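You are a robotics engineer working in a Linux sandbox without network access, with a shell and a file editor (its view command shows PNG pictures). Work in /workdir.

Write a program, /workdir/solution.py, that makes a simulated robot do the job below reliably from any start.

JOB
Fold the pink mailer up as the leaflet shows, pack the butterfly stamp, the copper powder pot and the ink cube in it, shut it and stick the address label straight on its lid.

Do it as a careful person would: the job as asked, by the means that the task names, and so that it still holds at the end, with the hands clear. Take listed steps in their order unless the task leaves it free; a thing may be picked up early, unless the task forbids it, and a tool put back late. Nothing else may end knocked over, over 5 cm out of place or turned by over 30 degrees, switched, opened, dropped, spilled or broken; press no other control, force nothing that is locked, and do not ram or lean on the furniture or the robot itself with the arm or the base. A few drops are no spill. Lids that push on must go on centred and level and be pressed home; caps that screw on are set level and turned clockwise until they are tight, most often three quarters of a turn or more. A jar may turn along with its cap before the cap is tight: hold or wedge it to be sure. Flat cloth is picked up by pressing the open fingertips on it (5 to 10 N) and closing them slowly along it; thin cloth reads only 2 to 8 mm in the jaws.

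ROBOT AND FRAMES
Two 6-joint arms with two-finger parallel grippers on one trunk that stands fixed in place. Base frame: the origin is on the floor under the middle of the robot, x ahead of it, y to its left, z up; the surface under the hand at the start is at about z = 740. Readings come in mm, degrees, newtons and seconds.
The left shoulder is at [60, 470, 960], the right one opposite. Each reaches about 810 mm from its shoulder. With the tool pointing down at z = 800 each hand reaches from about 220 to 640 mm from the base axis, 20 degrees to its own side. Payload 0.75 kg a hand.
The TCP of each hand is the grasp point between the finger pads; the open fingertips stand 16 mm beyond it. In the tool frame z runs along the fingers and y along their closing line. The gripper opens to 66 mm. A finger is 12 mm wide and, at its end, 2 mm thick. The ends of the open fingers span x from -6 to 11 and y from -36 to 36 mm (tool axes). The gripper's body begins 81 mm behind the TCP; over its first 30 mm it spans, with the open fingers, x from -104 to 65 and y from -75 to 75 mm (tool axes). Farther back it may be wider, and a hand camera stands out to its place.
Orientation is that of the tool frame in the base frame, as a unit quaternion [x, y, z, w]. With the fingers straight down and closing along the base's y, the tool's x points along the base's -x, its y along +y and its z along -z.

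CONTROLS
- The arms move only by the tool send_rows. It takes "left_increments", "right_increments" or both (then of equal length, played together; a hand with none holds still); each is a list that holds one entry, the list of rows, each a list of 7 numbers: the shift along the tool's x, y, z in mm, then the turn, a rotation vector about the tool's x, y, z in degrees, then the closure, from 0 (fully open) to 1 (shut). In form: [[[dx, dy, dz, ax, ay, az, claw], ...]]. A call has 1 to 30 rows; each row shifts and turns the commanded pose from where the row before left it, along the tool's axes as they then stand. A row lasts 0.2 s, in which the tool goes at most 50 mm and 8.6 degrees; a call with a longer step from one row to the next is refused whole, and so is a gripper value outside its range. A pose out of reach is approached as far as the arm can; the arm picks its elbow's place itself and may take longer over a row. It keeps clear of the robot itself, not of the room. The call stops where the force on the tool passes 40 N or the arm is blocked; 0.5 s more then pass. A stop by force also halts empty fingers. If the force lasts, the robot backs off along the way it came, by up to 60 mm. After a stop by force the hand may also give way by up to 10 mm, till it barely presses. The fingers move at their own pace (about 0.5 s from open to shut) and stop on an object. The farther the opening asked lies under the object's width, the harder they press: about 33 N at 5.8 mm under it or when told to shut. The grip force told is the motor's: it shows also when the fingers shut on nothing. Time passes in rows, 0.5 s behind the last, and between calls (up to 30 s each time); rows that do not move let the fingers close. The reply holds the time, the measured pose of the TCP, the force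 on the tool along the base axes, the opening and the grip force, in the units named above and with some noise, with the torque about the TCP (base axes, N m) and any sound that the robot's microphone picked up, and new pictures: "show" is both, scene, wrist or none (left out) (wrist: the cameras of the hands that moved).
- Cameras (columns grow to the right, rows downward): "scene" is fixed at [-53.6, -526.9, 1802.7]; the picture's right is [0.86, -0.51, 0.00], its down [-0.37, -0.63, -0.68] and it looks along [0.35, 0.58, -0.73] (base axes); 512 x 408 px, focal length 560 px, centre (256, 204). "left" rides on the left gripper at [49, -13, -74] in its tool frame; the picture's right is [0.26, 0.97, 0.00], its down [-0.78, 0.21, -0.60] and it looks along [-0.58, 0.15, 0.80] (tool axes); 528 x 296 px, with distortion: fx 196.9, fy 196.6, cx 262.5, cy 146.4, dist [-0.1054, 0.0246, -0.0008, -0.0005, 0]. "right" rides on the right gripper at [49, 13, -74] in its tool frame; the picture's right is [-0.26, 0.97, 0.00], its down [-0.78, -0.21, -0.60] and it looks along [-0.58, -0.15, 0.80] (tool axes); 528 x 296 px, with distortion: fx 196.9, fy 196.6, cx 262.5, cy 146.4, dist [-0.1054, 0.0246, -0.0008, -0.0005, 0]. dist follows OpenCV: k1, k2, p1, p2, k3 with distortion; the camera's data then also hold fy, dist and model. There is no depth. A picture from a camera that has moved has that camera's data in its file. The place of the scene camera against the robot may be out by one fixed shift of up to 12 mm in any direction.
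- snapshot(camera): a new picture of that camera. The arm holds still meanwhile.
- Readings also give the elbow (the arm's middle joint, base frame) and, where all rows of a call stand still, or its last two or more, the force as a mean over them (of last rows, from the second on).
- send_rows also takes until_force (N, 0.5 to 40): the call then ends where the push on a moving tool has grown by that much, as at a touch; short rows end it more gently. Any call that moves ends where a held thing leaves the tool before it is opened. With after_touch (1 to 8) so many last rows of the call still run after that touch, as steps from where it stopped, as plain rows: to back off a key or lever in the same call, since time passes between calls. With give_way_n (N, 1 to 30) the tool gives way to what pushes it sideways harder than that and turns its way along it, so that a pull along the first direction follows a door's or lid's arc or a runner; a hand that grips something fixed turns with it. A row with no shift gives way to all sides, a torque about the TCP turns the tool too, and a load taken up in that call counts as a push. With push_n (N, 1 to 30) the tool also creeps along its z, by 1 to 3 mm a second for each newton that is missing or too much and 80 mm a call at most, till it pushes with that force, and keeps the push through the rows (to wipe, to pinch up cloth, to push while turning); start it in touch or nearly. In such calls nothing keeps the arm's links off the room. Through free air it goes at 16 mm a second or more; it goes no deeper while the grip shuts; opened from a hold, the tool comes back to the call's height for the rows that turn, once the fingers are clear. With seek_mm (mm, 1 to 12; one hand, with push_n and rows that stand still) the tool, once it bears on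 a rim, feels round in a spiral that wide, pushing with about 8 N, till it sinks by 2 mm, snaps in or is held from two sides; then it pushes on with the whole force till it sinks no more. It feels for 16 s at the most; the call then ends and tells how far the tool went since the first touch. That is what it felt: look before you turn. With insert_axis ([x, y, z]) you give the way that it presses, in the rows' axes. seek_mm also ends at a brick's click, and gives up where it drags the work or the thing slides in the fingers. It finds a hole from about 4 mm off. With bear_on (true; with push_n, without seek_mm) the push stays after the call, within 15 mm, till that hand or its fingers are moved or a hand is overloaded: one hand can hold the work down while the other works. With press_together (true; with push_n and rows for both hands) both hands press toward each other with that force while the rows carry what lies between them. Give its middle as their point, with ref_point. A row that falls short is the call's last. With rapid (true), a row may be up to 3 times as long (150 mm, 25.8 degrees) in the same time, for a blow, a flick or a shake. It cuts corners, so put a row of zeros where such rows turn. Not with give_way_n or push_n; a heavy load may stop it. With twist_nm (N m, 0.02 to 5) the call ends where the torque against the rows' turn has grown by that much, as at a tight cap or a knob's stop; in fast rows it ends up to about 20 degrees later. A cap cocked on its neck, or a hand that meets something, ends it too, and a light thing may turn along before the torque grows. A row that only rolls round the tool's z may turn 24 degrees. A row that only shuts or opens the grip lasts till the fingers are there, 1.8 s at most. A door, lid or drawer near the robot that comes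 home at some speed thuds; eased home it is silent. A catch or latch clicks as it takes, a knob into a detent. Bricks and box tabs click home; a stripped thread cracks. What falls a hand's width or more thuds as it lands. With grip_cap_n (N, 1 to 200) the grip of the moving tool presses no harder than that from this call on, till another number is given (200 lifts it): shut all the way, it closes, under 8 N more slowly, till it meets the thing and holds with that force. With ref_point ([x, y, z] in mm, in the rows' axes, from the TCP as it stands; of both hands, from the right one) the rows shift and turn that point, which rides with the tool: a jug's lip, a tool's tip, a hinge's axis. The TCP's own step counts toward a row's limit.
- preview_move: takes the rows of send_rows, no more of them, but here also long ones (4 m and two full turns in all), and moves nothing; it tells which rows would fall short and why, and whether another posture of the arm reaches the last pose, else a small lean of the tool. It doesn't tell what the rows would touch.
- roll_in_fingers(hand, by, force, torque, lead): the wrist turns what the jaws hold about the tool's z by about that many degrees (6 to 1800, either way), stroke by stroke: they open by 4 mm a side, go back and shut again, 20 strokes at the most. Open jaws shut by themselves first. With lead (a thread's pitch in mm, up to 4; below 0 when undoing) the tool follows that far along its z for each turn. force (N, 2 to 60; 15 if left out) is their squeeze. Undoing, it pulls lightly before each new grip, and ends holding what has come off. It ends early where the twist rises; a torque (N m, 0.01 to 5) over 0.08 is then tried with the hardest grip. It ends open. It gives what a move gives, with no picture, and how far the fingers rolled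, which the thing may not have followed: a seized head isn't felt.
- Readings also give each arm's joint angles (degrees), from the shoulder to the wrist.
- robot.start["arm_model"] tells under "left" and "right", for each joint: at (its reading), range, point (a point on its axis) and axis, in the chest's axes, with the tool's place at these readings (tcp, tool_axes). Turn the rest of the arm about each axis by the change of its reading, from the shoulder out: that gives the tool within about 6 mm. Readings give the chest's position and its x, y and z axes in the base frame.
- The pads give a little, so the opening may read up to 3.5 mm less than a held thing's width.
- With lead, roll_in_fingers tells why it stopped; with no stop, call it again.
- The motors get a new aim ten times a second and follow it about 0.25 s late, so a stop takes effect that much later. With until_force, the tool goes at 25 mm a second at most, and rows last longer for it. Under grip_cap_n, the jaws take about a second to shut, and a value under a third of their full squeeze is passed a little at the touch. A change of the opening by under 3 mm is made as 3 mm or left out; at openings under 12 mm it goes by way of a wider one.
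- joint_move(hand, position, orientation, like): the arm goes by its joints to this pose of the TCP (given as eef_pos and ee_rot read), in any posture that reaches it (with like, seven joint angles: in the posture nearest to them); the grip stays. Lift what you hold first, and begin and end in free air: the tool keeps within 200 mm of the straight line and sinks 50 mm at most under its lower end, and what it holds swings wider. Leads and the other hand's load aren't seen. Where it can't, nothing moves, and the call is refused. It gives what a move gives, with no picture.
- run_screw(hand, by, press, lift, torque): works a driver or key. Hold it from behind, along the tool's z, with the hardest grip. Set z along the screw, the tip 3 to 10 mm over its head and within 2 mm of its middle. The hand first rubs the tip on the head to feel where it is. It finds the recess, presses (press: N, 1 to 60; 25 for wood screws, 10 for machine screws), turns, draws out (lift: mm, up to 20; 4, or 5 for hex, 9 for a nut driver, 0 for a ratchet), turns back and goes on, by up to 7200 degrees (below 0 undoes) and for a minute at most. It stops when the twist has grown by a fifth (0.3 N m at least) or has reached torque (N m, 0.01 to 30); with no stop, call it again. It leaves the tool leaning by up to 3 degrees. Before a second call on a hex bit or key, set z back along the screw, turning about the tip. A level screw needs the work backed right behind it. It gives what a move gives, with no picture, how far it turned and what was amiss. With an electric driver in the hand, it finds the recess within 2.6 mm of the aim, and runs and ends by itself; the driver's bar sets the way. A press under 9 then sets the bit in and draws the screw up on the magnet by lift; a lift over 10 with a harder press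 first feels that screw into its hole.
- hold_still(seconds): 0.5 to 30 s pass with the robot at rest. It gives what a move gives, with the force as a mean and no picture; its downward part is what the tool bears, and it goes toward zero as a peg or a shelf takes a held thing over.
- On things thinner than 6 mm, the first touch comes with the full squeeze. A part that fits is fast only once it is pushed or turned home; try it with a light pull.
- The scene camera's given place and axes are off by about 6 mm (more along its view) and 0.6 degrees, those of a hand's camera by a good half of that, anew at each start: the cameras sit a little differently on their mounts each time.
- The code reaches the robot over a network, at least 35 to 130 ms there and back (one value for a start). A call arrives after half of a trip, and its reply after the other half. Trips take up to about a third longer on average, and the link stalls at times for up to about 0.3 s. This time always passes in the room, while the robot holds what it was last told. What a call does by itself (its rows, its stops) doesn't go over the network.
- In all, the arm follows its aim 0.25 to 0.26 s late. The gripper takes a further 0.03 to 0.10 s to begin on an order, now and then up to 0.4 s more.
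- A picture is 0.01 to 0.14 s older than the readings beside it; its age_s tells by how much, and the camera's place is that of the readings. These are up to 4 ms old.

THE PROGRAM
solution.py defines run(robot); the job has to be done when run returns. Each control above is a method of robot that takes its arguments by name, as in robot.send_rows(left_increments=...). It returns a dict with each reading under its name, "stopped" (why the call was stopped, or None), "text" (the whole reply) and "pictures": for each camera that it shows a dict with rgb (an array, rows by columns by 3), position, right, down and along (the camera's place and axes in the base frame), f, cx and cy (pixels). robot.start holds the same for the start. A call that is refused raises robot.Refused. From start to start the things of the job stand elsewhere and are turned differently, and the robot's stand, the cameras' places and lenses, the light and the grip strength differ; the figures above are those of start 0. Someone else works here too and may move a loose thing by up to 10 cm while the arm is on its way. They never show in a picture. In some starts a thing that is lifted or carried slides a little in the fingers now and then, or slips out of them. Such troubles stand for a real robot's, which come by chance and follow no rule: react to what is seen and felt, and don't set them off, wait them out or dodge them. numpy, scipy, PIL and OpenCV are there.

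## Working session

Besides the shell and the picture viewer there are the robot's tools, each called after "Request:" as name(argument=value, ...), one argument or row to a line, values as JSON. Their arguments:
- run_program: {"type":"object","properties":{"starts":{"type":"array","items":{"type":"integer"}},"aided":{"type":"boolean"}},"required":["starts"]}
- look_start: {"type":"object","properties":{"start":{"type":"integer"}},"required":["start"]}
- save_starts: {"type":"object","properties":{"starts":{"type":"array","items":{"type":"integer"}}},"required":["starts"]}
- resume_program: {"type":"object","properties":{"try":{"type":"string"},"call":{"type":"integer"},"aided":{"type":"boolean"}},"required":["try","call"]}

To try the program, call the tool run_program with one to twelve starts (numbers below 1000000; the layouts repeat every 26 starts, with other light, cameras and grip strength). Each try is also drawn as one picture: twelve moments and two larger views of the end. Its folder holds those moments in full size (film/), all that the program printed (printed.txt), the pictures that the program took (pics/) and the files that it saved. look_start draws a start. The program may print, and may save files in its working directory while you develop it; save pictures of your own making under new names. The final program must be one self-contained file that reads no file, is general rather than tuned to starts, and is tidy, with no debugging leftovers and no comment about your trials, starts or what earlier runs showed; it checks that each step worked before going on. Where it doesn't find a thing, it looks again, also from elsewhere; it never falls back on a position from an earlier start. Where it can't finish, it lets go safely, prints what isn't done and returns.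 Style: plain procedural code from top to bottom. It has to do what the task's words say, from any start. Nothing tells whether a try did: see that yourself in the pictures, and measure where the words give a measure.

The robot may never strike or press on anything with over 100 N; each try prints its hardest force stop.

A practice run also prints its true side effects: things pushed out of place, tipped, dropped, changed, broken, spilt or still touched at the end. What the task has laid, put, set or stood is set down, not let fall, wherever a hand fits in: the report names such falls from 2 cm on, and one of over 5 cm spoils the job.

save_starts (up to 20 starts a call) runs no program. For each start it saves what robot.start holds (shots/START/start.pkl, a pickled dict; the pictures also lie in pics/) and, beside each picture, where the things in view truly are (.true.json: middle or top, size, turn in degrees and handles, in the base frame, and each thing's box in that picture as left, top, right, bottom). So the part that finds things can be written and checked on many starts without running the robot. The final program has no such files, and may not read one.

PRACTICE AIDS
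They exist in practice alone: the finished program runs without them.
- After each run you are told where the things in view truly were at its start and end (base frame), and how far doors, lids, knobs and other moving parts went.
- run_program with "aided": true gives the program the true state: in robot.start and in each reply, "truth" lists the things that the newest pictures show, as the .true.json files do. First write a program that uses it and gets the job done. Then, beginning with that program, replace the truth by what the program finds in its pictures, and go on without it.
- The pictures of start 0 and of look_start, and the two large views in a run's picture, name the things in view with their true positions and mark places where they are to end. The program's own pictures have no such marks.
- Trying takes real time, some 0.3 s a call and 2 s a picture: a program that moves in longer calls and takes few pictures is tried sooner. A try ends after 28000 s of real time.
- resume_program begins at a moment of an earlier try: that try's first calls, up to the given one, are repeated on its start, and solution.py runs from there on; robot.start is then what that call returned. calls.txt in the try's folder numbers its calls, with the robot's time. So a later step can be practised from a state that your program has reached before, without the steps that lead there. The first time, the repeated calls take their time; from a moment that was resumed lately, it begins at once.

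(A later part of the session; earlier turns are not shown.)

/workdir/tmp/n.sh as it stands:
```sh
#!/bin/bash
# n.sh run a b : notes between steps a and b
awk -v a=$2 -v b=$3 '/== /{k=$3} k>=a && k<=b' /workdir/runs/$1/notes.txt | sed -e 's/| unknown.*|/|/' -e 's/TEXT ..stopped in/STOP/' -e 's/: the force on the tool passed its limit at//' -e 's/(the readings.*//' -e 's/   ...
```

```bash
cd /workdir && sed -n 328,720p src/c_job.py
```

```text
    """Take the left back ear, and note the hinge about which it will swing."""
    wall = S['fold']['back'] - S['fold']['base']
    S['ear'] = dict(wall=wall, hinge=at(0, 51.5, 1.4), axis=heading(S['place'][2]), key=ear_key(wall, style, 33))
    pinch('left', style, S['ear']['key'], press)


def turn_ear(wall, press, pull=0.0):
    """Swing the back wall to an angle with the table by the ear that the left hand holds, pulling toward the front."""
    h, ear = 'left', S['ear']
    (p, R), hinge = ear['key'][:2], ear['hinge']
    now = ear['wall'] + np.degrees(logr(aimed(h)[1] @ R.T) @ ear['axis'])
    lead = give(h, pull * heading(S['place'][2] - 90))
    turns = [rotv(np.radians(a - ear['wall']) * ear['axis']) for a in np.linspace(now, wall, 6)[1:]]
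    glide(h, [key(hinge + Q @ (p - hinge) + lead, Q @ R, 0, press) for Q in turns], 4, 4)
    S['fold'].update(back=wall, base=0)


def back_off(h):
    """Put back what a hand carries, open it, draw it out along its fingers and lift it."""
    try:
        if h == 'left' and S['carrying'] and S[h]['width'] > 28:
            name, goal = S['carrying']
            rise(h, 95)
            cross(name, over(goal, 50))
            set_down(goal)
        elif S[h]['holds']:
            release(h)
        elif aimed(h)[0][2] < TABLE + 180:
            let_go(h, min(66, S[h]['width'] + 24), 40)
        rise(h, 130)
    except Failed as trouble:
        print('The %s hand did not get clear: %s' % (h, trouble))


def recover():
    """After a trouble: the hand that holds the mailer bears down anew, the other gets clear, and both look."""
    for h in sorted(HANDS, key=lambda h: not S[h]['press']):
        if S[h]['press'] and not S[other(h)]['press']:
            heel(h, 0)
        else:
            back_off(h)
    S.update(carrying=None, heel=0)
    if 'far' in S:
        look()


def attempt(what, act, *args, tries=3):
    """Repeat a step until it reports that it has worked."""
    for _ in range(tries):
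        try:
            if act(*args):
                return
        except Failed as trouble:
            print('Trouble while trying to %s: %s' % (what, trouble))
            recover()
    raise Failed('could not ' + what)


# ---------------------------------------------------------------- getting ready

def survey():
    """Find the blank, and calibrate both arms on pictures of it from many sides."""
    for h in HANDS:
        park(h)
    for h in HANDS:
        aside(h, 250)
    if not find_blank():
        return False
    for h in HANDS:
        park(h)
    pics, middle = [], at(0, 60)
    for h in HANDS:
        d = middle - S[h]['point'][1]
        azimuth = np.degrees(np.arctan2(d[1], d[0]))
        for back, height, swing, tilt, roll in ((120, 130, -10, 20, 45), (60, 150, 0, 15, 0), (110, 100, 15, 35, -60),
                                                (40, 120, 0, 30, -130), (20, 130, -5, 35, 60), (60, 130, 0, 25, 110)):
            for k in range(30):
                goal = key(middle - (back + 4 * k) * heading(azimuth) + height * UP,
                           hand_axes(azimuth + SIDE[h] * swing, tilt + k, SIDE[h] * roll), 66)
                if np.linalg.norm(goal[0] - 216 * goal[1][:, 2] - S[h]['point'][1]) < 560:
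                    break
            travel(h, goal)
            pics.append(view(h))
        park(h)
    if not calibrate(pics):
        return False
    x = card_points({}, S['place'])[:, 0]
    S.update(near=x.min(), far=max(x.max(), 560))
    return True


def others(name):
    """What the left hand has to keep clear of while it deals with a thing."""
    return [n for n in S['seen'] if n != name] + [TRAY] * bool(S['latched'])


def best_azimuth(name, foot, azimuths):
    """Of some azimuths, the one from which the left hand best takes or sets down a thing at that place, and its merit."""
    d = foot - S['left']['point'][1]

    def merit(azimuth):
        aslant = wrap(azimuth - np.degrees(np.arctan2(d[1], d[0])))  # the wrist's roll ends where this is nought
        room = hand_room('left', item_key(name, foot, azimuth, 66), others(name), np.outer((0, 30, 60, 90), UP))
        return min(*room, abs(aslant) - 15, 10) - 0.02 * abs(aslant - 45)

    return max(((azimuth, merit(azimuth)) for azimuth in azimuths), key=lambda option: option[1])


def cross(name, goal):
    """Bring the left hand to a key on its way to a thing or with it, as low as the tray and the other things allow."""
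    h, arm = 'left', S['left']
    here, balls = key(*aimed(h)), hand_balls(h, arm['opening'])
    if S['carrying']:
        balls = np.vstack([balls, [4, 0, 10, 32]])

    def risk(height):
        ends = [in_reach(h, over(k, z))[:2] for k in (here, goal) for z in range(110, height, 20)]
        way = route(h, tips_at(arm, in_reach(h, over(here, height))[0], arm['aim'] + arm['zero']), in_reach(h, over(goal, height)))
        poses = [(p - R @ TIP, R) for p, R in ends] + [fk(arm, q)[:2] for q in way]
        room = (gap(np.array([p + balls[:, :3] @ R.T for p, R in poses]), others(name)) - balls[:, 3]).min(1)
        return np.sum(np.maximum(14 - room, 0) ** 2) + 0.5 * height

    descend(h, goal, min(range(50 if S['carrying'] else 90, 271, 20), key=risk))


def draw_away(name):
    """Slide a thing away from the tray under a fingertip."""
    h, (top, yaw) = 'left', S['seen'][name]
    R, goal = sideways(h, 40, 0, 0), top + [0, 60, 0]
    descend(h, key(top + 10 * UP, R, 0))
    glide(h, [key(top, R), key(top, R, 0, 5), key(goal, R, 0, 5), key(goal, R)], 3)
    S['seen'][name] = goal, yaw


def in_tray(name):
    u, v, _ = (S['seen'][name][0] - at(0, 0)) @ Rz(S['place'][2])
    return bool(S['latched']) and abs(u) < 66 and abs(v) < 40


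def pick_up(name):
    """Take a thing from the table with the left hand and tell how it is turned against the hand's azimuth."""
    h = 'left'
    for _ in range(5):
        top, yaw = S['seen'][name]
        azimuth, merit = best_azimuth(name, np.r_[top[:2], TABLE], np.arange(-180, 180, 10) if name == POT else yaw + np.arange(4) * 90)
        if in_tray(name):
            break
        if merit < 0 and S['latched'] and gap(top, [TRAY]) < 95:
            draw_away(name)
            continue
        cross(name, over(item_key(name, np.r_[top[:2], TABLE], azimuth, 66), 62))
        if not spot(name, h):
            if not search(name):
                break
        elif np.linalg.norm(S['seen'][name][0] - top) < 12:
            top, seen_yaw = S['seen'][name]
            azimuth += 0 if name == POT else (seen_yaw - azimuth + 45) % 90 - 45
            goal = item_key(name, np.r_[top[:2], TABLE], azimuth, 66)
            settle(h, over(goal, 45))
            settle(h, goal)
            grip(h, 0, grip_cap_n=20)
            if not 28 < S[h]['width'] < 54:
                raise Failed('the %s is not in the fingers' % name)
            S['carrying'] = name, goal
            return seen_yaw - azimuth
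    raise Failed('the %s is not to be found on the table' % name)


def set_down(goal):
    """Lower the thing in the left hand until it stands, let go and lift the hand."""
    h, (p, R) = 'left', goal[:2]
    if S[h]['width'] < 28:
        raise Failed('the thing has slipped out of the fingers')
    settle(h, key(p + 32 * UP, R))
    for z in (14, 6, 0, -5):
        glide(h, [key(p + z * UP, R)], 4)
        height = where(h)[0][2] - p[2]
        if height > z + 5:
            break
    if height > 19:
        raise Failed('something lies where the thing is to stand')
    glide(h, [key(p + max(z, height - 3) * UP, R)], 2)
    S['carrying'] = None
    grip(h, S[h]['width'] + 9, grip_cap_n=200)
    rise(h, 75)


def working_area():
    """Balls (centres, radii) that the hands and the card will fill while the mailer is folded."""
    start = S['place'].copy()
    S['place'] = np.r_[at(0, 50)[:2] - [50, 0], -90]
    P, r = [card_points({}, start)], []
    for stage in STAGES:
        shift, room = best_place(stage)
        bare, most = best_place(stage, [LABEL])
        S['place'][:2] += (shift if room > min(most, 9) - 3 else bare)[:2]
        keys, fold = needs(stage)
        P.append(card_points(fold, S['place']))
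        r += [balls_at(h, k) for h, k in keys]
    S['place'] = start
    P = np.vstack(P)
    return np.vstack([P] + [b[0] for b in r]), np.concatenate([np.zeros(len(P))] + [b[1] for b in r])


def clear_space():
    """Move the things that lie in the way of the folding farther off."""
    P, r = working_area()
    for name, item in ITEMS.items():
        if (gap(P, [name]) - r).min() > 6:
            continue
        tops = np.array([S['seen'][n][0] for n in ITEMS])
        spots = np.mgrid[S['near'] + 75:S['far'] + 30:10, 100:tops[:, 1].max() + 25:10].reshape(2, -1).T
        rest = tops[[n != name for n in ITEMS], :2]
        low = P[:, 2] - r < TABLE + 45
        room = np.minimum((np.linalg.norm(spots[:, None] - P[low, :2], axis=2) - r[low]).min(1) - 32,
                          np.linalg.norm(spots[:, None] - rest, axis=2).min(1) - 65)
        foot = np.r_[spots[np.argmax(np.minimum(room, 25) - 0.02 * np.linalg.norm(spots - S['seen'][name][0][:2], axis=1))], TABLE]
        turned = pick_up(name)
        azimuth = best_azimuth(name, foot, np.arange(-180, 180, 10))[0]
        goal = item_key(name, foot, azimuth)
        cross(name, over(goal, 50))
        set_down(goal)
        S['seen'][name] = foot + item['size'] * UP, azimuth + turned
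        if not spot(name, 'left'):
            return False
    return True


def turn_blank():
    """Slide the flat blank round under both hands' fingertips until its lid points away from the robot."""
    look()
    yaw = S['place'][2]
    whole = wrap(-90 - yaw)
    if abs(whole) < 5 and np.linalg.norm(best_place('left')[0]) < 30:
        return True
    turn, first, v, reach = whole, -whole, 0, 118  # the fingers stand on the two sides
    if abs(whole) > 40 or min(hand_room(h, k, S['seen'])[0] for h, k in drag_keys(at(0, 0)[:2], first, reach).items()) < 3:
        turn = np.clip(2 * whole, -60, 60)  # or close together in the middle, where they slip by half
        first, v, reach = -turn / 2, 50, 72
    middle = at(0, v)[:2]

    def turned(angle):
        return np.r_[middle - v * heading(yaw + angle + 90)[:2], yaw + angle]

    card = np.vstack([card_points({}, turned(a)) for a in np.linspace(0, turn, 2 + int(abs(turn) / 15))])
    keys = [item for a in (first, first + turn) for item in drag_keys(middle, a, reach).items()]
    free = best_shift(keys, card, S['seen'], middle)[0][:2]
    S['place'] = turned(turn) + np.r_[free, 0]
    final = np.zeros(2) if v else best_place('left')[0][:2]
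    way = [(middle, first), (middle + free, first), (middle + free, first + 1.1 * turn + 2 * np.sign(turn)),
           (middle + free + final, first + turn)]
    for h, k in drag_keys(middle, first, reach, 12).items():
        descend(h, k)
    rows = [drag_keys(middle, first, reach, z, press) for z, press in ((9, 0), (6, 0), (CARD, 0), (CARD, 4), (CARD, 7), (CARD, 10))]
    for (p0, a0), (p1, a1) in zip(way, way[1:]):
        n = int(max(np.linalg.norm(p1 - p0) / 5, abs(a1 - a0) / 2.5)) + 1
        rows += [drag_keys(p0 + f * (p1 - p0), a0 + f * (a1 - a0), reach, CARD, 10) for f in np.arange(1, n + 1) / n]
    rows += [drag_keys(*way[-1], reach, z, press) for z, press in ((CARD, 5), (CARD, 0), (10, 0), (25, 0))]
    play({h: solve(h, [row[h] for row in rows]) for h in HANDS})
    S['place'] = turned(turn / 2 if v else turn) + np.r_[free + final, 0]
    return False


# ---------------------------------------------------------------- folding the tray

def fold_back_ear(h):
    """Lift a back ear by the friction of a finger on its edge and fold it flat over, so that it springs back to upright."""
    o, name = other(h), h + ' back ear'

    def ear(angle, radius, lead=0, tilt=8, width=66):
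        return key(side_arc(h, 84.8, 74, angle, radius) + lead, sideways(h, tilt), width, finger=1)

    pin(o, -SIDE[h] * 34, 42, sideways(o, 20), h)
    inward = heading(S['place'][2] + 90 + 90 * SIDE[h])
    descend(h, ear(0, 54.4, 8 * UP))
    if S['fold'][name] < 18:
        lead = give(h, 9 * inward) * [1, 1, 0.6]
        glide(h, [ear(0, 54.4, -2.5 * UP), ear(0, 48.4, -2 * UP), ear(0, 48.4, lead - 2 * UP)], 2)
        glide(h, [ear(a, 48.4, lead - 2 * UP) for a in range(5, 56, 5)], 3)
        glide(h, [ear(50, 62.4), ear(25, 60.4), ear(8, 56.4)])
    glide(h, [ear(a, 48.4, 4 * inward - min(14, 48.4 * sin(a) - 6) * UP, 8, 66 - 36 * (a - 25) / 65) for a in np.linspace(25, 90, 9)]
          + [ear(a, 34, 2 * UP, 8 + 17 * (a - 90) / 90, 30) for a in np.linspace(105, 180, 8)], 6)
    glide(h, [ear(a, 34 + (180 - a) / 4, 0, 25, 30) for a in np.linspace(165, 90, 6)], 8)
    S['fold'][name] = 91
    look()
    return S['fold'][name] > 78


def fold_back_wall():
    """Break the back wall's crease by its standing ear: partly where the flat blank has room, then fully."""
    h, o = 'left', 'right'
    stage, angle, R = ('back', 64, sideways(o, 28, 6)) if S['fold']['back'] < 19 else ('front', 87, facing(o, 16))
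    pin(o, 55, -22, R, stage, 15)
    take_ear('low ear', 1)
    turn_ear(angle, 2, 5)
    turn_ear(angle / 2 - 2, 1)
    aside(h)
    S['fold']['back'] = angle / 2 - 5
    look()
    return S['fold']['back'] > 33


def start_front_wall():
    """Rock the base up by the back wall, get a finger under the front wall and give that its first fold."""
    h = 'right'
    aside('left')
    look()
    rest = S['fold']['back']
    take_ear('low ear', 4)
    aside(h)
    turn_ear(rest - 18, 4)
    S['fold'].update(back=rest, base=18)
    look()
    descend(h, under_key(-112, 45, 20, 56))
    glide(h, [under_key(-106, 10, 26), under_key(-78, 8, 34)], 8)
    let_go('left')
    pin('left', -10, 0, sideways('left', 33), force=20)
    keys = [key(front_arc(22, a, min(42, 28 + a / 5)) + 2 * UP, lean(105 + a / 4, 38 - a / 8, -90), 66 - a / 3, finger=1)
            for a in np.linspace(30, 102, 6)]
    glide(h, keys, 6)
    glide(h, [key(front_arc(22, a, r), keys[-1][1], 40, finger=1) for a, r in ((60, 46), (42, 56), (42, 70))], 8)
    S['fold']['front'] = 42
    look()
    return S['fold']['front'] > 28


def fold_front_wall():
    """Fold the front wall flat onto the base, so that it springs back to upright."""
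    h = 'right'
    R = sideways(h)
    pin('left', -10, 33, sideways('left', 30, 9), 'front', 20)
    descend(h, key(at(28, -108, 20), R, 0))
    glide(h, [key(front_arc(28, a, 54, -7) - 14 * UP, R) for a in (42, 55, 70, 85)]
          + [key(front_arc(28, a, 44, ahead) + 2 * UP, R, 0, press) for a, ahead, press in ((100, -4, 0), (113, 0, 0), (132, 10, 4))])
    for _ in range(10):  # the wall is stiff from here on: keep the finger near its edge
        _, v, z = (where(h)[0] - at(0, -51.5)) @ Rz(S['place'][2])
        angle = np.degrees(np.arctan2(z, -v))
        probe('%.0f r%.0f F%s' % (angle, np.hypot(v, z), (np.array(S['reply']['right_wrist_force']) @ Rz(S['place'][2])).round()))
        if angle > 147:
            break
        glide(h, [key(aimed(h)[0] + 0.8 * (front_arc(28, angle + 8, 43) - where(h)[0]), R, 0, 4)], 3)
    glide(h, [key(front_arc(28, a, 46 + (170 - a) / 4), R) for a in np.linspace(150, 90, 5)], 8)
    S['fold'].update({'front': 87, 'left front ear': -30, 'right front ear': -30})
    look()
    return angle > 140 and S['fold']['front'] > 70


def fold_front_ear(h):
    """Sweep a front ear round against the wall, which the other hand keeps leaning out a little."""
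    s, o, name = SIDE[h], other(h), h + ' front ear'
    pin(o, 0, -29, sideways(o, 28), h + ' ear')
    glide(o, [key(aimed(o)[0], sideways(o, 28, 5), 0, S[o]['press'])], 3, 3)
    look()
    R = sweep_key(h, 0)[1]
    descend(h, key(at(s * 108, -106, 70), R, 0), 100)
    glide(h, [key(at(s * 108, -96, 16), R)], 15, free=True)
    glide(h, [sweep_key(h, a) for a in np.r_[-40:36:15, 50:163:16]])
    glide(h, [sweep_key(h, 135, 20), sweep_key(h, 110, 45), sweep_key(h, 90, 80)], 8)
    S['fold'][name] = 85
    look()
    return S['fold'][name] > 72


def square_up():
    """By the front wall, stand that upright and slide the mailer square to the place for its right side."""
    h = 'left'
    aside('right')
    aside(h)
    look()
    pinch(h, 'wall', front_key(S['fold']['front'] - S['fold']['base'], 36), 8, 75)
    glide(h, [front_key(a, 0, 9) for a in np.linspace(S['fold']['front'], 92, 4)], 3, 3)
    make_room(h, 'right side')
    glide(h, [key(aimed(h)[0], front_key(95)[1], 0, 11)], 3, 2)
    S['fold'].update(front=88, base=0)
    aside(h)
    look()
    return S['fold']['front'] > 77 and abs(wrap(S['place'][2] + 90)) < 4 and np.linalg.norm(best_place('right side')[0]) < 20


def hold_for(h):
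    """Have the other hand hold the mailer while this one works on its side: by the back ear, or by the finished side."""
    o = other(h)
    for _ in range(3):
        if h == 'left' and not S[o]['holds']:
            pinch(o, 'wall', wall_key(o, 36), 8, 75)
            make_room(o, 'left side')
        if h == 'right' and not S[o]['holds']:
            take_ear('high ear', 6)
        set_back_wall(82)
        look()
        if S['fold']['back'] > 74:
            return
        aside(o)
```

```bash
cd /workdir && cat src/a_motion.py
```

```text
"""Fold the pink mailer, pack the stamp, the pot and the ink cube, shut the lid and stick the label on.

The mailer's own frame has its origin in the middle of the base, u across the width and v toward the lid.
"""
import re

import cv2
import numpy as np
from scipy.optimize import least_squares, minimize
from scipy.spatial import cKDTree
from scipy.spatial.transform import Rotation

HANDS = ('left', 'right')
SIDE = {'left': -1, 'right': 1}
JOINTS = [0, 1, 3, 4, 5, 6]
STIFFNESS = np.array([137, 210, 315, 51, 106, 20]) * 1000.0  # N mm per radian
TABLE = 740.0
CARD = 2.8
TIP = np.array([4.0, 0.0, 16.0])  # between the fingertips, in the tool's frame
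UP = np.array([0.0, 0.0, 1.0])
LID = 54.5  # v of the upright lid
FEEDER = 75.0  # height of the label in its feeder
LABEL_U = 22.0  # u of the label's middle on the lid
STAMP, POT, CUBE, LABEL, TRAY = 'butterfly stamp', 'copper powder pot', 'ink cube', 'address label', 'tray'
# size, place in the tray (u, v), the hand's pitch and the fingertips' height over the thing's foot
ITEMS = {STAMP: dict(size=np.array([50.0, 40, 24]), goal=(28, 0), pitch=16, grip=8),
         POT: dict(size=np.array([44.0, 44, 36]), goal=(-33, 21), pitch=30, grip=11),
         CUBE: dict(size=np.array([36.0, 36, 21]), goal=(-28, -25), pitch=10, grip=8)}
# each thing as boxes (middle, half size) about the middle of its top; the tray's are about the middle of its base
SHAPES = {name: [(-item['size'] * UP / 2, item['size'] / 2)] for name, item in ITEMS.items()}
SHAPES[LABEL] = [((0, 40, -36), (63, 58, 40)), ((0, -29, -2), (36, 17, 3))]
SHAPES[TRAY] = [((0, 0, 28), (90, 53, 28)), ((0, 52, 105), (122, 2, 46)), ((0, 52, 178), (73, 2, 27))]
STAGES = ('left', 'right', 'back', 'front', 'right ear', 'left ear', 'right side', 'left side', 'tray')
S = {}  # all that is known of the robot, the mailer and the other things


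class Failed(Exception):
    """A move or a step did not work."""


# ---------------------------------------------------------------- geometry and kinematics

def rotv(v):
    a = float(np.sqrt(v[0] * v[0] + v[1] * v[1] + v[2] * v[2]))
    if a < 1e-12:
        return np.eye(3)
    x, y, z = v[0] / a, v[1] / a, v[2] / a
    c, s = np.cos(a), np.sin(a)
    k = 1 - c
    return np.array([[c + x * x * k, x * y * k - z * s, x * z * k + y * s],
                     [x * y * k + z * s, c + y * y * k, y * z * k - x * s],
                     [x * z * k - y * s, y * z * k + x * s, c + z * z * k]])


def logr(R):
    return Rotation.from_matrix(R).as_rotvec()


def Rz(angle):
    return rotv([0, 0, np.radians(angle)])


def sin(angle):
    return np.sin(np.radians(angle))


def cos(angle):
    return np.cos(np.radians(angle))


def wrap(angle):
    return (angle + 180) % 360 - 180


def heading(azimuth):
    return np.array([cos(azimuth), sin(azimuth), 0])


def square(M):
    U, _, V = np.linalg.svd(np.asarray(M, float))
    return U @ V


def other(h):
    return HANDS[1 - HANDS.index(h)]


def fk(arm, q):
    """Place and axes of the tool, and a point and the direction of each joint's axis."""
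    R, t, points, axes = np.eye(3), np.zeros(3), [], []
    for i in range(6):
        p, a = R @ arm['point'][i] + t, R @ arm['axis'][i]
        points.append(p)
        axes.append(a)
        Q = rotv(a * (q[i] - arm['at'][i]))
        R, t = Q @ R, Q @ (t - p) + p
    return R @ arm['tcp'] + t, R @ arm['axes'], np.array(points), np.array(axes)


def ik(arm, p, R, q):
    """Joint angles near q for a pose, and by how much they miss it."""
    q = np.array(q, float)
    for _ in range(60):
        p0, R0, points, axes = fk(arm, q)
        e = np.r_[p - p0, 200 * logr(R @ R0.T)]
        if np.linalg.norm(e) < 0.03:
            break
        J = np.vstack([np.cross(axes, p0 - points).T, 200 * axes.T])
        d = np.linalg.solve(J.T @ J + 10 * np.eye(6), J.T @ e)
        q = np.clip(q + d * min(1, 0.3 / np.abs(d).max()), arm['range'][:, 0], arm['range'][:, 1])
    return q, np.linalg.norm(e)


def tips_at(arm, p, q):
    """The joint angles q with the first three changed so that the fingertips are at p."""
    q = q.copy()
    for _ in range(5):
        tcp, R, points, axes = fk(arm, q)
        J = np.cross(axes[:3], tcp + R @ TIP - points[:3]).T
        q[:3] += np.linalg.solve(J.T @ J + 100 * np.eye(3), J.T @ (p - tcp - R @ TIP))
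    return q


def stretched(h, p, R):
    """Hand axes leaned by up to a few degrees more where the arm would otherwise be too short."""
    d = p - 216 * R[:, 2] - S[h]['point'][1]
    axis = np.cross(R[:, 2], d / np.linalg.norm(d))
    return rotv(axis * np.clip(np.linalg.norm(d) - 590, 0, 20) / 216 / max(axis @ axis, 0.3)) @ R


def posture(h, p, R):
    """Joint angles that put the fingertips at p, with the elbow up and the wrist bent down."""
    arm, R = S[h], stretched(h, p, R)
    d = p - 216 * R[:, 2] - arm['point'][1]
    seed = np.array([SIDE[h] * np.arctan2(d[1], d[0]), 0.4, 1.6, 0, 1.0, 0])
    _, R0, _, axes = fk(arm, seed)
    seed[5] = logr(R0.T @ R)[2] * (axes[5] @ R0[:, 2])
    q, miss = ik(dict(arm, range=arm['range'] * [[1], [1], [1], [1], [1], [3]]), p - R @ TIP, R, seed)
    q[5] = np.radians(wrap(np.degrees(q[5])))
    if miss > 1 or q[2] < np.radians(20) or abs(q[5]) > np.radians(171):
        raise Failed('the %s hand cannot reach %s' % (h, np.round(p)))
    return q


def hand_axes(azimuth, tilt, roll=0.0):
    """Tool leaning by `tilt` from plumb with its tip toward `azimuth`; roll 0 has the camera below the fingers."""
    return Rz(azimuth) @ rotv([0, -np.radians(tilt), 0]) @ np.diag([-1.0, 1, -1]) @ Rz(roll)


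def hand_balls(h, width):
    """The hand as balls (x, y, z, radius) in the tool's frame."""
    finger = ((4, 2, 11, 5), (3, 7, -10, 10), (2, 11, -38, 16), (0, 10, -65, 20))
    return np.array([(x, k * (width / 2 + y), z, r) for k in (-1, 1) for x, y, z, r in finger]
                    + [(0, -54, -102, 23), (0, 54, -102, 23), (0, -25, -104, 28), (0, 25, -104, 28),
                       (-78, 0, -112, 30), (-45, 0, -135, 25), (50, 13 * SIDE[h], -80, 16),
                       (30, 13 * SIDE[h], -100, 14), (0, 0, -140, 38), (0, 0, -190, 36)], float)


# ---------------------------------------------------------------- moving the soft arms

def take(reply):
    """Note what a reply tells."""
    S['reply'] = reply
    S['clicked'] = S['clicked'] or 'click' in reply['text']
    for h in HANDS:
        arm = S[h]
        arm['read'] = np.array(reply[h + '_eef_pos']), Rotation.from_quat(reply[h + '_ee_rot']).as_matrix()
        arm['q'] = ik(arm, *arm['read'], np.radians(np.array(reply[h + '_joint angles'])[JOINTS]))[0]
        arm['width'] = reply[h + '_gripper_width']
    return reply


def setup(robot):
    S.clear()
    S.update(robot=robot, place=np.array([370.0, 0, -90]), fold=dict.fromkeys(PANELS, 0.0), creases=[], latched=[], heel=0,
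             clicked=False, seen={}, carrying=None)
    S['label tilt'] = 45
    chest = np.array([0, 0, 960.0])
    for h in HANDS:
        model = robot.start['arm_model'][h]
        axis = np.array(model['axis'])[JOINTS]
        S[h] = dict(at=np.radians(np.array(model['at'])[JOINTS]), range=np.radians(np.array(model['range'])[JOINTS]),
                    point=np.array(model['point'])[JOINTS] + chest, axis=axis / np.linalg.norm(axis, axis=1)[:, None],
                    tcp=np.array(model['tcp']) + chest, axes=square(np.array(model['tool_axes']).T),
                    zero=np.zeros(6), mount=np.zeros(6), bias=np.zeros(6), way=np.zeros(6), press=0.0, holds=None)
    take(robot.start)
    for h in HANDS:
        S[h].update(cmd=S[h]['read'], aim=S[h]['q'].copy(), opening=min(66.0, S[h]['width']))


def where(h, point=TIP):
    """Where a point of the hand is, and the hand's axes."""
    p, R = fk(S[h], S[h]['q'] + S[h]['zero'])[:2]
    return p + R @ point, R


def aimed(h):
    """Where the fingertips were sent to, and the hand's axes."""
    p, R = fk(S[h], S[h]['aim'] + S[h]['zero'])[:2]
    return p + R @ TIP, R


def fingertip(R, width, finger):
    """The inner edge of the lower (1) or upper (-1) fingertip in the tool's frame."""
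    return TIP - [0, finger * np.sign(R[2, 1]) * width / 2, 0]


def key(p, R, width=None, press=0.0, finger=0):
    """A pose with the opening and the downward force wanted there; p places the middle of the tips or one of them."""
    if finger:
        p = p - R @ (fingertip(R, width, finger) - TIP)
    return np.asarray(p, float), R, width, float(press)


def between(h, keys, step, turn):
    """One key for each row on the way from the hand's aim through the given keys."""
    way, marks = [aimed(h) + (S[h]['opening'], S[h]['press'])], [0.0]
    for p, R, width, press in keys:
        p0, R0, width0, press0 = way[-1]
        way.append((p, R, width0 if width is None else width, press))
        marks.append(marks[-1] + max(np.linalg.norm(p - p0) / step, np.degrees(np.linalg.norm(logr(R0.T @ R))) / turn,
                                     abs(press - press0) / 2.5, 1e-6))
    times = list(np.linspace(0, marks[-1], int(np.ceil(marks[-1])) + 1)[1:])
    if len(times) > 2 and step > 8:
        times[-1:] = marks[-1] - np.array([0.45, 0.15, 0.04, 0])
    rows = []
    for t in times:
        i = int(np.clip(np.searchsorted(marks, t), 1, len(marks) - 1))
        a, b, f = way[i - 1], way[i], (t - marks[i - 1]) / (marks[i] - marks[i - 1])
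        rows.append((a[0] + f * (b[0] - a[0]), a[1] @ rotv(f * logr(a[1].T @ b[1])),
                     a[2] + f * (b[2] - a[2]), a[3] + f * (b[3] - a[3])))
    return rows


def solve(h, keys):
    """Joint readings, opening and press for each of a run of close keys."""
    arm, path = S[h], []
    q = arm['aim'] + arm['zero']
    for p, R, width, press in keys:
        before, R = q[3], stretched(h, p, R)
        q, miss = ik(arm, p - R @ TIP, R, q)
        spin = q[3] - before - np.clip(q[3] - before, -0.15, 0.15)
        if abs(q[4]) < 0.2:  # the wrist is nearly straight: lean a little rather than spin the forearm
            q, miss = tips_at(arm, p, q + [0, 0, 0, -spin, q[4] * (np.cos(spin) - 1), spin]), 0
        if miss > 1 or q[2] < np.radians(20):
            raise Failed('the %s hand cannot reach %s' % (h, np.round(p)))
        path.append((q - arm['zero'], width, press))
    return path


def wind_up(arm, q, press):
    """How far the joints must be led beyond q for the fingertips to press down with that force."""
    p, R, points, axes = fk(arm, q)
    return np.cross(axes, p + R @ TIP - points) @ (-press * UP) / STIFFNESS


def give(h, force):
    """How far the fingertips must be led beyond a place to push there with that force."""
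    p, R, points, axes = fk(S[h], S[h]['aim'])
    J = np.cross(axes, p + R @ TIP - points)
    return J.T @ (J @ force / STIFFNESS)


def friction(arm, q):
    """How far each joint trails its command."""
    p, _, points, _ = fk(arm, q)
    reach = np.linalg.norm((points[4] - points[1])[:2]) + 0.3 * np.linalg.norm((p - points[1])[:2])
    return np.radians([0.19, 0.0015 * reach - 0.02, 0.43, 0.14, 0.24, 0.21])


def commands(h, path):
    """Commanded poses and closures along a path, with the joints' friction and the wanted press fed forward."""
    arm = S[h]
    goals, last = [], arm['aim'] + wind_up(arm, arm['aim'], arm['press'])
    for aim, width, press in path:
        q = aim + wind_up(arm, aim, press)
        arm['way'] = np.clip(arm['way'] + np.degrees(q - last) / 0.05, -1, 1)
        lead = arm['bias'] + arm['way'] * friction(arm, aim)
        claw = float(np.clip(1 - width / 66, 0, 1))
        if not goals:
            goals.append(fk(arm, last + lead)[:2] + (claw,))
        goals.append(fk(arm, q + lead)[:2] + (claw,))
        arm.update(aim=aim.copy(), opening=width, press=press)
        last = q
    return goals


def rows_to(h, p, R, claw):
    """Rows that take the commanded pose to a goal."""
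    p0, R0 = S[h]['cmd']
    turn = logr(R0.T @ R)
    n = int(max(1, np.ceil(np.linalg.norm(p - p0) / 49), np.ceil(np.degrees(np.linalg.norm(turn)) / 8.5)))
    S[h]['cmd'] = (p, R)
    return [np.r_[(R0 @ rotv(turn * i / n)).T @ (p - p0) / n, np.degrees(turn) / n, claw].tolist() for i in range(n)]


def learn(arm, share):
    """Take a share of what the joints fall short of their aim as their bias."""
    error = np.clip(arm['bias'] + share * (arm['aim'] - arm['q']), -0.04, 0.04) - arm['bias']
    arm.update(bias=arm['bias'] + error, aim=arm['aim'] - error)


def send(rows, **options):
    """Send rows for one or both hands and tell why they were stopped, if they were."""
    stopped = take(S['robot'].send_rows(**{h + '_increments': [r] for h, r in rows.items()}, **options))['stopped']
    if stopped:
        for h in HANDS:
            S[h]['cmd'] = S[h]['read']
    return stopped


def play(paths, free=False, **options):
    """Send equally long paths of one or both hands. A move through free air teaches the joints' bias."""
    before = {h: S[h]['q'].copy() for h in paths}
    goals = {h: commands(h, path) for h, path in paths.items()}
    k, n, stops = 0, max(len(g) for g in goals.values()), 0
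    while k < n:
        rows, index = {h: [] for h in paths}, []
        while k < n and len(index) < 25:
            group = {h: rows_to(h, *goals[h][k]) for h in paths}
            m = max(len(g) for g in group.values())
            for h, g in group.items():
                rows[h] += g + [[0.0] * 6 + g[-1][6:]] * (m - len(g))
            index += [k] * m
            k += 1
        stopped = send(rows, **options)
        if stopped:
            row, stops = re.search(r'row (\d+)', stopped), stops + 1
            moving = any(h + ' hand' in stopped for h in paths)
            if not row or stops > 2 or (S['carrying'] if 'left the tool' in stopped else moving):
                for h in paths:
                    S[h].update(aim=S[h]['q'].copy(), way=np.zeros(6), press=0.0)
                raise Failed(stopped)
            for h in set(HANDS) - set(paths):  # the hand that holds the mailer bears down anew
                if S[h]['press']:
                    glide(h, [key(*aimed(h), None, max(4, S[h]['press'] - 3))])
            k = index[int(row.group(1)) - 1]
    for h in paths:
        arm = S[h]
        if abs(arm['q'][3] - arm['aim'][3]) > 0.3:
            arm['aim'] = ik(arm, *fk(arm, arm['aim'])[:2], arm['q'])[0]
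        if free:
            learn(arm, 0.8 * (np.abs(arm['way']) > 0.99) * ((arm['q'] - before[h]) * arm['way'] > np.radians(0.1)))


def glide(h, keys, step=5.0, turn=5.0, free=False):
    """Move on straight lines through keys, by at most `step` mm and `turn` degrees a row."""
    play({h: solve(h, between(h, keys, step, turn))}, free)


def route(h, q0, goal):
    """Joint angles on the way from q0 to a key, the tips on the straight line, the wrist turning by its joints."""
    arm, (p, R) = S[h], goal[:2]
    q1, (tcp, R0) = posture(h, p, R), fk(arm, q0)[:2]
    p0, way = tcp + R0 @ TIP, []
    n = int(np.ceil(max(np.linalg.norm(p - p0) / 35, np.degrees(np.abs(q1 - q0).max()) / 7, 1)))
    for t in np.r_[np.arange(1, n), n - 0.45, n - 0.15, n - 0.04, n] / n:
        q = q0 + t * (q1 - q0)
        line = tips_at(arm, p0 + t * (p - p0), q)
        way.append(line if np.abs(line - q).max() < 0.6 and line[2] > np.radians(20) else q)
    return way


def travel(h, goal):
    """Go through free air to a key."""
    arm = S[h]
    width = arm['opening'] if goal[2] is None else goal[2]
    play({h: [(q - arm['zero'], width, 0.0) for q in route(h, arm['aim'] + arm['zero'], goal)]}, True)


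def settle(h, goal):
    """Glide through free air to a key and make up for what the joints fall short, unless something holds them up."""
    arm, bias = S[h], S[h]['bias']
    glide(h, [goal], 15, 7, True)
    for _ in range(2):
        miss = np.linalg.norm(where(h)[0] - goal[0])
        if miss < 1.5:
            return
        learn(arm, 0.5)
        glide(h, [goal], 4, 2, True)
        if np.linalg.norm(where(h)[0] - goal[0]) > max(0.75 * miss, 6):
            arm.update(aim=arm['aim'] + arm['bias'] - bias, bias=bias)
            return glide(h, [goal], 4, 2)


def over(goal, height):
    """The key straight above another, at least at that height over the table."""
    return (np.r_[goal[0][:2], max(TABLE + height, goal[0][2])],) + goal[1:3] + (0.0,)


def in_reach(h, goal):
    """A key drawn toward the shoulder, should it lie beyond the arm's reach."""
    d = goal[0] - 216 * goal[1][:, 2] - S[h]['point'][1]
    return (goal[0] - d * max(0, 1 - 588 / np.linalg.norm(d)),) + goal[1:]


def rise(h, height=110.0):
    here = key(*aimed(h))
    if S[h]['press'] or here[0][2] < TABLE + height - 5:
        glide(h, [here, in_reach(h, over(here, height))], 15, free=True)


def descend(h, goal, height=110.0):
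    """Travel at a height to the place above a key and come down on it."""
    rise(h, height)
    travel(h, in_reach(h, over(goal, height)))
    settle(h, goal)


def grip(h, width, **options):
    play({h: [(S[h]['aim'], width, S[h]['press'])]}, **options)


def let_go(h, width=26, back=60):
    """Open the fingers and draw them back along their length."""
    p, R = aimed(h)
    glide(h, [key(p, R)])
    grip(h, width, grip_cap_n=200)
    S[h]['holds'] = None
    glide(h, [key(p - back * R[:, 2], R)], 15)
```

```bash
cd /workdir && for s in 16 9 13 19; do echo "#### $s"; tmp/n.sh 072_start$s 13 15 170 | head -24; done
```

```text
#### 16
 301 == 13 crease the right side
 309 [402 49 -89] Lbe=90 Lfe=89 B=82 F=91 Rbe=92 | moved [-0 1 1] err [-1 1 0.3] Rout~3 Rtop~-1 Rin~-1 | crease_side:1625
 316 probe heeled [-0 -0 0] Lbe=88 Lout=6 Lfe=89 Rfe=89 B=82 T=6 | l off [-2 0 0] w1.8 r off [-1 1 -0] w66.0 
 320 probe up [-3 1 -2] Lbe=92 Rin=4 Rtop=6 Lfe=89 Rfe=89 Rout=86 B=83 | l off [-1 0 -0] w1.8 r off [-1 0 -1] w66.0 
 322 probe 70 [-3 1 -2] Lbe=93 Rin=6 Lfe=89 Rtop=73 Rfe=89 Rout=84 F=90 | l off [-1 1 -0] w1.8 r off [-0 -1 -6] w57.9 
 325 probe 118 [-3 1 -2] Lbe=92 Rin=54 Rtop=81 Rfe=89 Rout=87 Lfe=89 Rbe=89 F=90 | l off [-1 2 2] w1.8 r off [-6 0 6] w9.9 
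 329 [398 52 -91] Lbe=92 Lfe=89 B=92 F=90 Rin=26 | moved [-4 3 -2] err [-0 2 0] Rout~47 Rtop~48 Rin~18 | crease_side:1641
 329 == 14 roll the right side over
 332 [398 51 -91] Lbe=92 Lfe=89 B=79 F=90 Rin=26 | moved [-0 -0 0] err [-0 2 0.2] Rout~47 Rtop~47 Rin~18 | roll_side:1665
 337 probe over [-1 -2 -1] Lbe=92 Rtop=66 Rin=33 Rout=87 Rfe=89 Lfe=89 Rbe=89 | l off [-0 2 0] w1.8 r off [1 1 1] w50.4 
 340 probe curl [ 0 -1 -1] Rin=79 Lbe=92 Rout=89 Rfe=89 Rtop=77 Rbe=89 Lfe=89 | l off [-1 2 1] w1.8 r off [-1 3 6] w29.5 
 343 probe pinch [ 0 0 -1] Lbe=93 Rin=109 Rout=90 Rfe=90 Rtop=71 Rbe=90 Lfe=89 | l off [-2 2 1] w1.8 r off [ 4 2 -1] w8.1 
 350 probe free [ 0 0 -0] Lbe=92 Rtop=72 Lfe=89 Rin=106 Rout=90 Rfe=90 Rbe=90 | l off [-3 2 1] w1.8 r off [ 1 2 -1] w32.8 
 354 TEXT ['heard: click']
 359 [397 53 -91] Lbe=92 Lfe=89 B=92 F=89 Rin=99 | moved [-1 1 -0] err [-1 1 -0.1] Rout~88 Rtop~90 Rin~90 | roll_side:1691
 359 == 15 latch the right side
#### 9
 374 == 13 crease the right side
 382 [385 36 -89] Lbe=91 Lfe=85 B=82 F=89 Rbe=90 | moved [-2 1 -0] err [ 1 -1 0.1] Rout~2 Rtop~-1 Rin~-1 | crease_side:1625
 389 probe heeled [-1 1 1] Lbe=90 Lout=6 Lfe=85 Rfe=86 B=82 T=6 | l off [-1 -1 1] w1.9 r off [ 0 1 -1] w65.6 
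 393 probe up [-3 3 -2] Lbe=94 Rin=5 Rtop=6 Lfe=85 Rfe=88 Rout=81 Rbe=90 | l off [-0 0 1] w1.9 r off [ 3 1 -3] w65.6 
 395 probe 70 [-4 3 -3] Lbe=94 Rin=6 Rtop=70 Lfe=85 Rfe=88 Rout=81 Rbe=89 F=88 | l off [-0 0 1] w1.9 r off [ 4 2 -7] w58.1 
 398 probe 118 [-5 3 -3] Lbe=94 Rin=53 Rtop=82 Rout=88 Rfe=89 Rbe=89 Lfe=85 F=92 | l off [1 5 7] w1.9 r off [-3 3 9] w8.6 
 402 [379 40 -91] Lbe=94 Lfe=85 B=83 F=92 Rin=26 | moved [-6 4 -3] err [1 1 0.7] Rout~47 Rtop~49 Rin~18 | crease_side:1641
 402 == 14 roll the right side over
 405 [379 41 -91] Lbe=94 Lfe=85 B=70 F=89 Rin=26 | moved [0 1 0] err [2 1 0.7] Rout~47 Rtop~47 Rin~18 | roll_side:1665
 413 [402 36 -88] Rin=26 Rfe=86 Lfe=85 Rtop=45 Rout=48 F=89 Lbe=89 Rbe=89 T=25 | moved [23 -5 3] err [24 -1 0.1] Rout~54 Rtop~33 Rin~6 B~16 | roll_side:1665
 423 [381 34 -85] Lbe=89 B=44 Lfe=85 F=89 Rbe=89 | moved [-21 -2 2] err [ 1 0 -0.3] Rout~47 Rtop~47 Rin~18 | roll_side:1665
 431 [373 29 -86] Rin=26 Rtop=45 Lfe=85 Rfe=86 Rout=48 Lbe=89 Rbe=89 F=89 | moved [-8 -4 -0] err [ 1 1 -0.1] B~44 | roll_side:1665
 442 [374 28 -84] Lbe=89 Lfe=85 B=80 F=89 Rbe=89 | moved [ 2 -1 2] err [ 1 -3 0.6] Rout~49 Rtop~46 Rin~22 | roll_side:1665
 446 probe over [-1 3 0] Lbe=88 Rtop=67 Rin=34 Rout=82 Rfe=89 Lfe=85 Rbe=89 | l off [-1 -0 -1] w1.9 r off [1 1 0] w50.5 
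 449 probe curl [-1 3 0] Lbe=89 Rin=78 Rout=88 Rfe=89 Rtop=78 Rbe=89 Lfe=85 | l off [-0 1 0] w1.9 r off [-3 -0 5] w29.7 
 452 probe pinch [-1 3 0] Lbe=89 Rin=110 Rout=90 Rfe=90 Rtop=70 Rbe=90 Lfe=85 | l off [-1 1 1] w1.9 r off [ 1 -0 -0] w8.4 
 459 probe free [-0 2 1] Lbe=88 Rin=65 Lfe=85 Rtop=45 Rfe=86 Rout=52 Rbe=89 | l off [-1 0 0] w1.9 r off [ 0 -0 -1] w32.7 
 468 [375 29 -83] Lbe=88 Lfe=85 B=92 F=87 Rbe=89 | moved [1 2 1] err [ 1 -0 0.2] Rout~51 Rtop~81 Rin~17 | roll_side:1691
 471 [376 28 -83] Lbe=89 Lfe=85 B=79 F=87 Rbe=89 | moved [ 0 -1 0] err [ 1 -2 0.2] Rout~52 Rtop~79 Rin~17 | roll_side:1665
 476 probe over [-0 2 0] Lbe=89 Rin=65 Rtop=44 Rout=84 Rfe=89 Lfe=85 Rbe=91 | l off [-1 2 -0] w1.9 r off [-1 0 -0] w50.5 
 479 probe curl [-0 2 0] Lbe=88 Rin=103 Rout=88 Rfe=89 Rtop=55 Rbe=89 Lfe=85 | l off [-0 1 0] w1.9 r off [-1 0 3] w30.0 
 482 probe pinch [-0 3 -1] Lbe=88 Rout=90 Rin=113 Rfe=90 Rtop=67 Rbe=90 Lfe=85 | l off [-1 1 0] w1.9 r off [ 1 1 -2] w8.4 
 489 probe free [1 2 0] Lbe=88 Rin=67 Lfe=85 Rtop=45 Rfe=86 Rout=52 Rbe=89 | l off [-1 1 -0] w1.9 r off [ 1 1 -1] w32.7 
 497 [377 29 -82] Lbe=88 Lfe=85 B=92 F=85 Rbe=89 | moved [2 1 1] err [ 1 -1 0.3] Rout~52 Rtop~80 Rin~20 | roll_side:1691
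#### 13
 303 == 13 crease the right side
 314 [395 66 -88] Lbe=90 Lfe=89 B=81 F=88 Rbe=91 | moved [-2 -0 1] err [-0 0 -0.3] Rout~3 Rtop~-2 Rin~-1 | crease_side:1625
 321 probe heeled [-1 1 1] Lbe=88 Lout=6 Lfe=88 Rfe=87 B=81 T=6 | l off [-3 -2 -2] w1.7 r off [ 1 -2 -2] w66.0 
 325 probe up [-6 3 -2] Lbe=92 Rin=4 Rtop=6 Lfe=88 Rfe=89 Rout=83 Rbe=91 B=81 | l off [-3 -1 -2] w1.7 r off [ 2 -5 -7] w66.0 
 327 probe 70 [-6 3 -3] Lbe=92 Rin=12 Lfe=88 Rtop=69 Rfe=89 Rout=83 F=88 Rbe=88 | l off [-2 -1 -2] w1.7 r off [ 2 -4 -8] w58.5 
 330 probe 118 [-6 3 -3] Lbe=92 Rin=36 Rtop=98 Rfe=89 Rout=88 Lfe=89 Rbe=89 F=88 | l off [-3 1 -1] w1.7 r off [-5 -4 5] w10.2 
 334 [389 67 -90] Lbe=91 Lfe=89 B=92 F=88 Rin=17 | moved [-6 1 -3] err [-0 -1 -0] Rout~49 Rtop~49 | crease_side:1641
 334 == 14 roll the right side over
 337 [389 66 -90] Lbe=91 Lfe=89 B=78 F=88 Rin=17 Rbe=89 | moved [-0 -2 -0] err [-0 -2 -0.1] Rout~50 Rtop~49 | roll_side:1665
 343 probe over [0 2 0] Lbe=92 Rtop=77 Rin=21 Rout=81 Rfe=88 Lfe=89 Rbe=89 B=78 | l off [-1 0 -2] w1.7 r off [-1 2 2] w49.0 
 346 probe curl [0 2 0] Lbe=91 Rin=56 Rout=89 Rfe=89 Rtop=98 Rbe=89 Lfe=89 | l off [-3 1 -1] w1.7 r off [-4 -1 4] w29.6 
 349 probe pinch [0 2 0] Lbe=92 Rin=107 Rout=90 Rfe=90 Rtop=74 Rbe=90 Lfe=89 | l off [-3 1 -1] w1.7 r off [ 1 1 -0] w8.2 
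 356 probe free [1 3 1] Lbe=91 Rtop=75 Lfe=89 Rin=104 Rout=90 Rfe=90 Rbe=90 | l off [-3 0 -1] w1.7 r off [ 0 1 -1] w32.6 
 360 TEXT ['heard: click']
 366 [389 68 -90] Lbe=91 Lfe=89 B=92 F=88 Rin=99 Rbe=90 | moved [-0 3 1] err [-1 -1 -0.3] Rout~89 Rtop~90 Rin~90 | roll_side:1691
 366 == 15 latch the right side
#### 19
 304 == 13 crease the right side
 314 [383 148 -88] Lbe=88 Lfe=86 B=82 F=91 | moved [-1 1 2] err [-1 -1 -0.1] Rout~3 Rtop~-2 Rin~-1 | crease_side:1625
 321 probe heeled [-0 2 1] Lbe=87 Lout=5 Lfe=86 Rfe=86 B=82 T=5 | l off [-4 -2 -1] w1.8 r off [ 2 0 -2] w65.9 
 325 probe up [-3 3 -2] Lbe=91 Rin=5 Rtop=6 Lfe=86 Rfe=89 Rout=82 Rbe=90 | l off [-3 -2 -1] w1.8 r off [ 3 1 -4] w65.9 
 327 probe 70 [-3 4 -2] Lbe=92 Rin=6 Lfe=86 Rtop=71 Rfe=89 Rout=83 F=89 | l off [-3 -1 -1] w1.8 r off [ 0 3 -6] w58.0 
 330 probe 118 [-3 4 -2] Lbe=90 Rin=59 Rtop=77 Rout=86 Rfe=89 Lfe=87 Rbe=89 F=90 | l off [-4 -0 1] w1.8 r off [-5 3 7] w10.1 
 334 [379 151 -90] Lbe=90 Lfe=87 B=92 F=90 Rin=29 | moved [-4 2 -2] err [-1 -2 -0.2] Rout~46 Rtop~50 Rin~19 | crease_side:1641
 334 == 14 roll the right side over
 337 [379 150 -90] Lbe=91 Lfe=86 B=79 F=90 Rin=29 | moved [ 0 -1 0] err [-1 -2 -0.1] Rout~47 Rtop~49 Rin~19 | roll_side:1665
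 341 probe over [-0 2 -1] Lbe=92 Rtop=66 Rin=37 Rout=82 Rfe=89 Lfe=86 Rbe=89 | l off [-3 -0 0] w1.8 r off [ 1 -0 1] w49.0 
 344 probe curl [-1 2 -0] Lbe=90 Rin=89 Rout=88 Rfe=89 Rtop=68 Rbe=89 Lfe=87 | l off [-4 -2 1] w1.8 r off [-3 -3 6] w28.8 
 347 probe pinch [-0 4 0] Lbe=91 Rin=111 Rout=90 Rfe=90 Rtop=69 Rbe=90 Lfe=87 | l off [-5 -1 0] w1.8 r off [ 1 -1 -1] w8.3 
 354 probe free [-0 3 0] Lbe=90 Rin=66 Rtop=46 Lfe=86 Rfe=86 Rout=58 Rbe=89 | l off [-5 -1 0] w1.8 r off [ 1 0 -2] w33.5 
 362 [379 151 -89] Lbe=90 Lfe=86 B=92 F=88 Rbe=89 | moved [-0 1 1] err [-0 -2 0.5] Rout~50 Rtop~81 Rin~17 | roll_side:1691
 365 [379 151 -89] Lbe=90 Lfe=86 B=79 F=88 Rbe=89 | moved [ 0 -0 -0] err [-0 -3 0.3] Rout~51 Rtop~78 Rin~16 | roll_side:1665
 371 probe over [ 1 3 -0] Lbe=91 Rin=65 Rtop=44 Rfe=89 Rout=82 Lfe=86 Rbe=91 | l off [-5 -0 -0] w1.8 r off [ 0 -1 -0] w50.0 
 374 probe curl [1 3 1] Lbe=89 Rin=94 Rfe=89 Rout=90 Rtop=61 Rbe=90 Lfe=86 | l off [-5 -0 1] w1.8 r off [-5 -3 7] w30.2 
 377 probe pinch [1 4 0] Lbe=90 Rfe=90 Rin=111 Rout=90 Rtop=69 Rbe=90 Lfe=86 | l off [-7 -0 1] w1.8 r off [ 1 -2 -1] w8.3 
 384 probe free [1 4 0] Lbe=90 Rin=66 Lfe=86 Rtop=44 Rfe=86 Rout=52 Rbe=89 | l off [-6 -0 1] w1.8 r off [-0 -0 -1] w33.5 
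 394 [379 151 -89] Lbe=90 Lfe=86 B=90 F=86 Rbe=89 | moved [1 0 1] err [-1 -3 0.3] Rout~52 Rtop~81 Rin~19 | roll_side:1691
 397 [379 151 -89] Lbe=91 Lfe=86 B=77 F=86 Rbe=89 | moved [ 0 -0 -0] err [-1 -3 0.1] Rout~52 Rtop~78 Rin~18 | roll_side:1665
 401 probe over [-0 1 -1] Lbe=91 Rin=66 Rtop=43 Rout=82 Rfe=88 Rbe=91 Lfe=86 | l off [-4 0 0] w1.8 r off [ 1 -2 -0] w50.8 
 404 probe curl [1 1 0] Lbe=89 Rin=96 Rout=88 Rfe=89 Rtop=62 Rbe=89 Lfe=86 | l off [-5 0 1] w1.8 r off [-2 -1 6] w28.4 
 407 probe pinch [-0 3 -0] Lbe=90 Rin=110 Rout=90 Rfe=90 Rtop=71 Rbe=90 Lfe=86 | l off [-6 0 1] w1.8 r off [ 2 -2 -1] w8.3 
```

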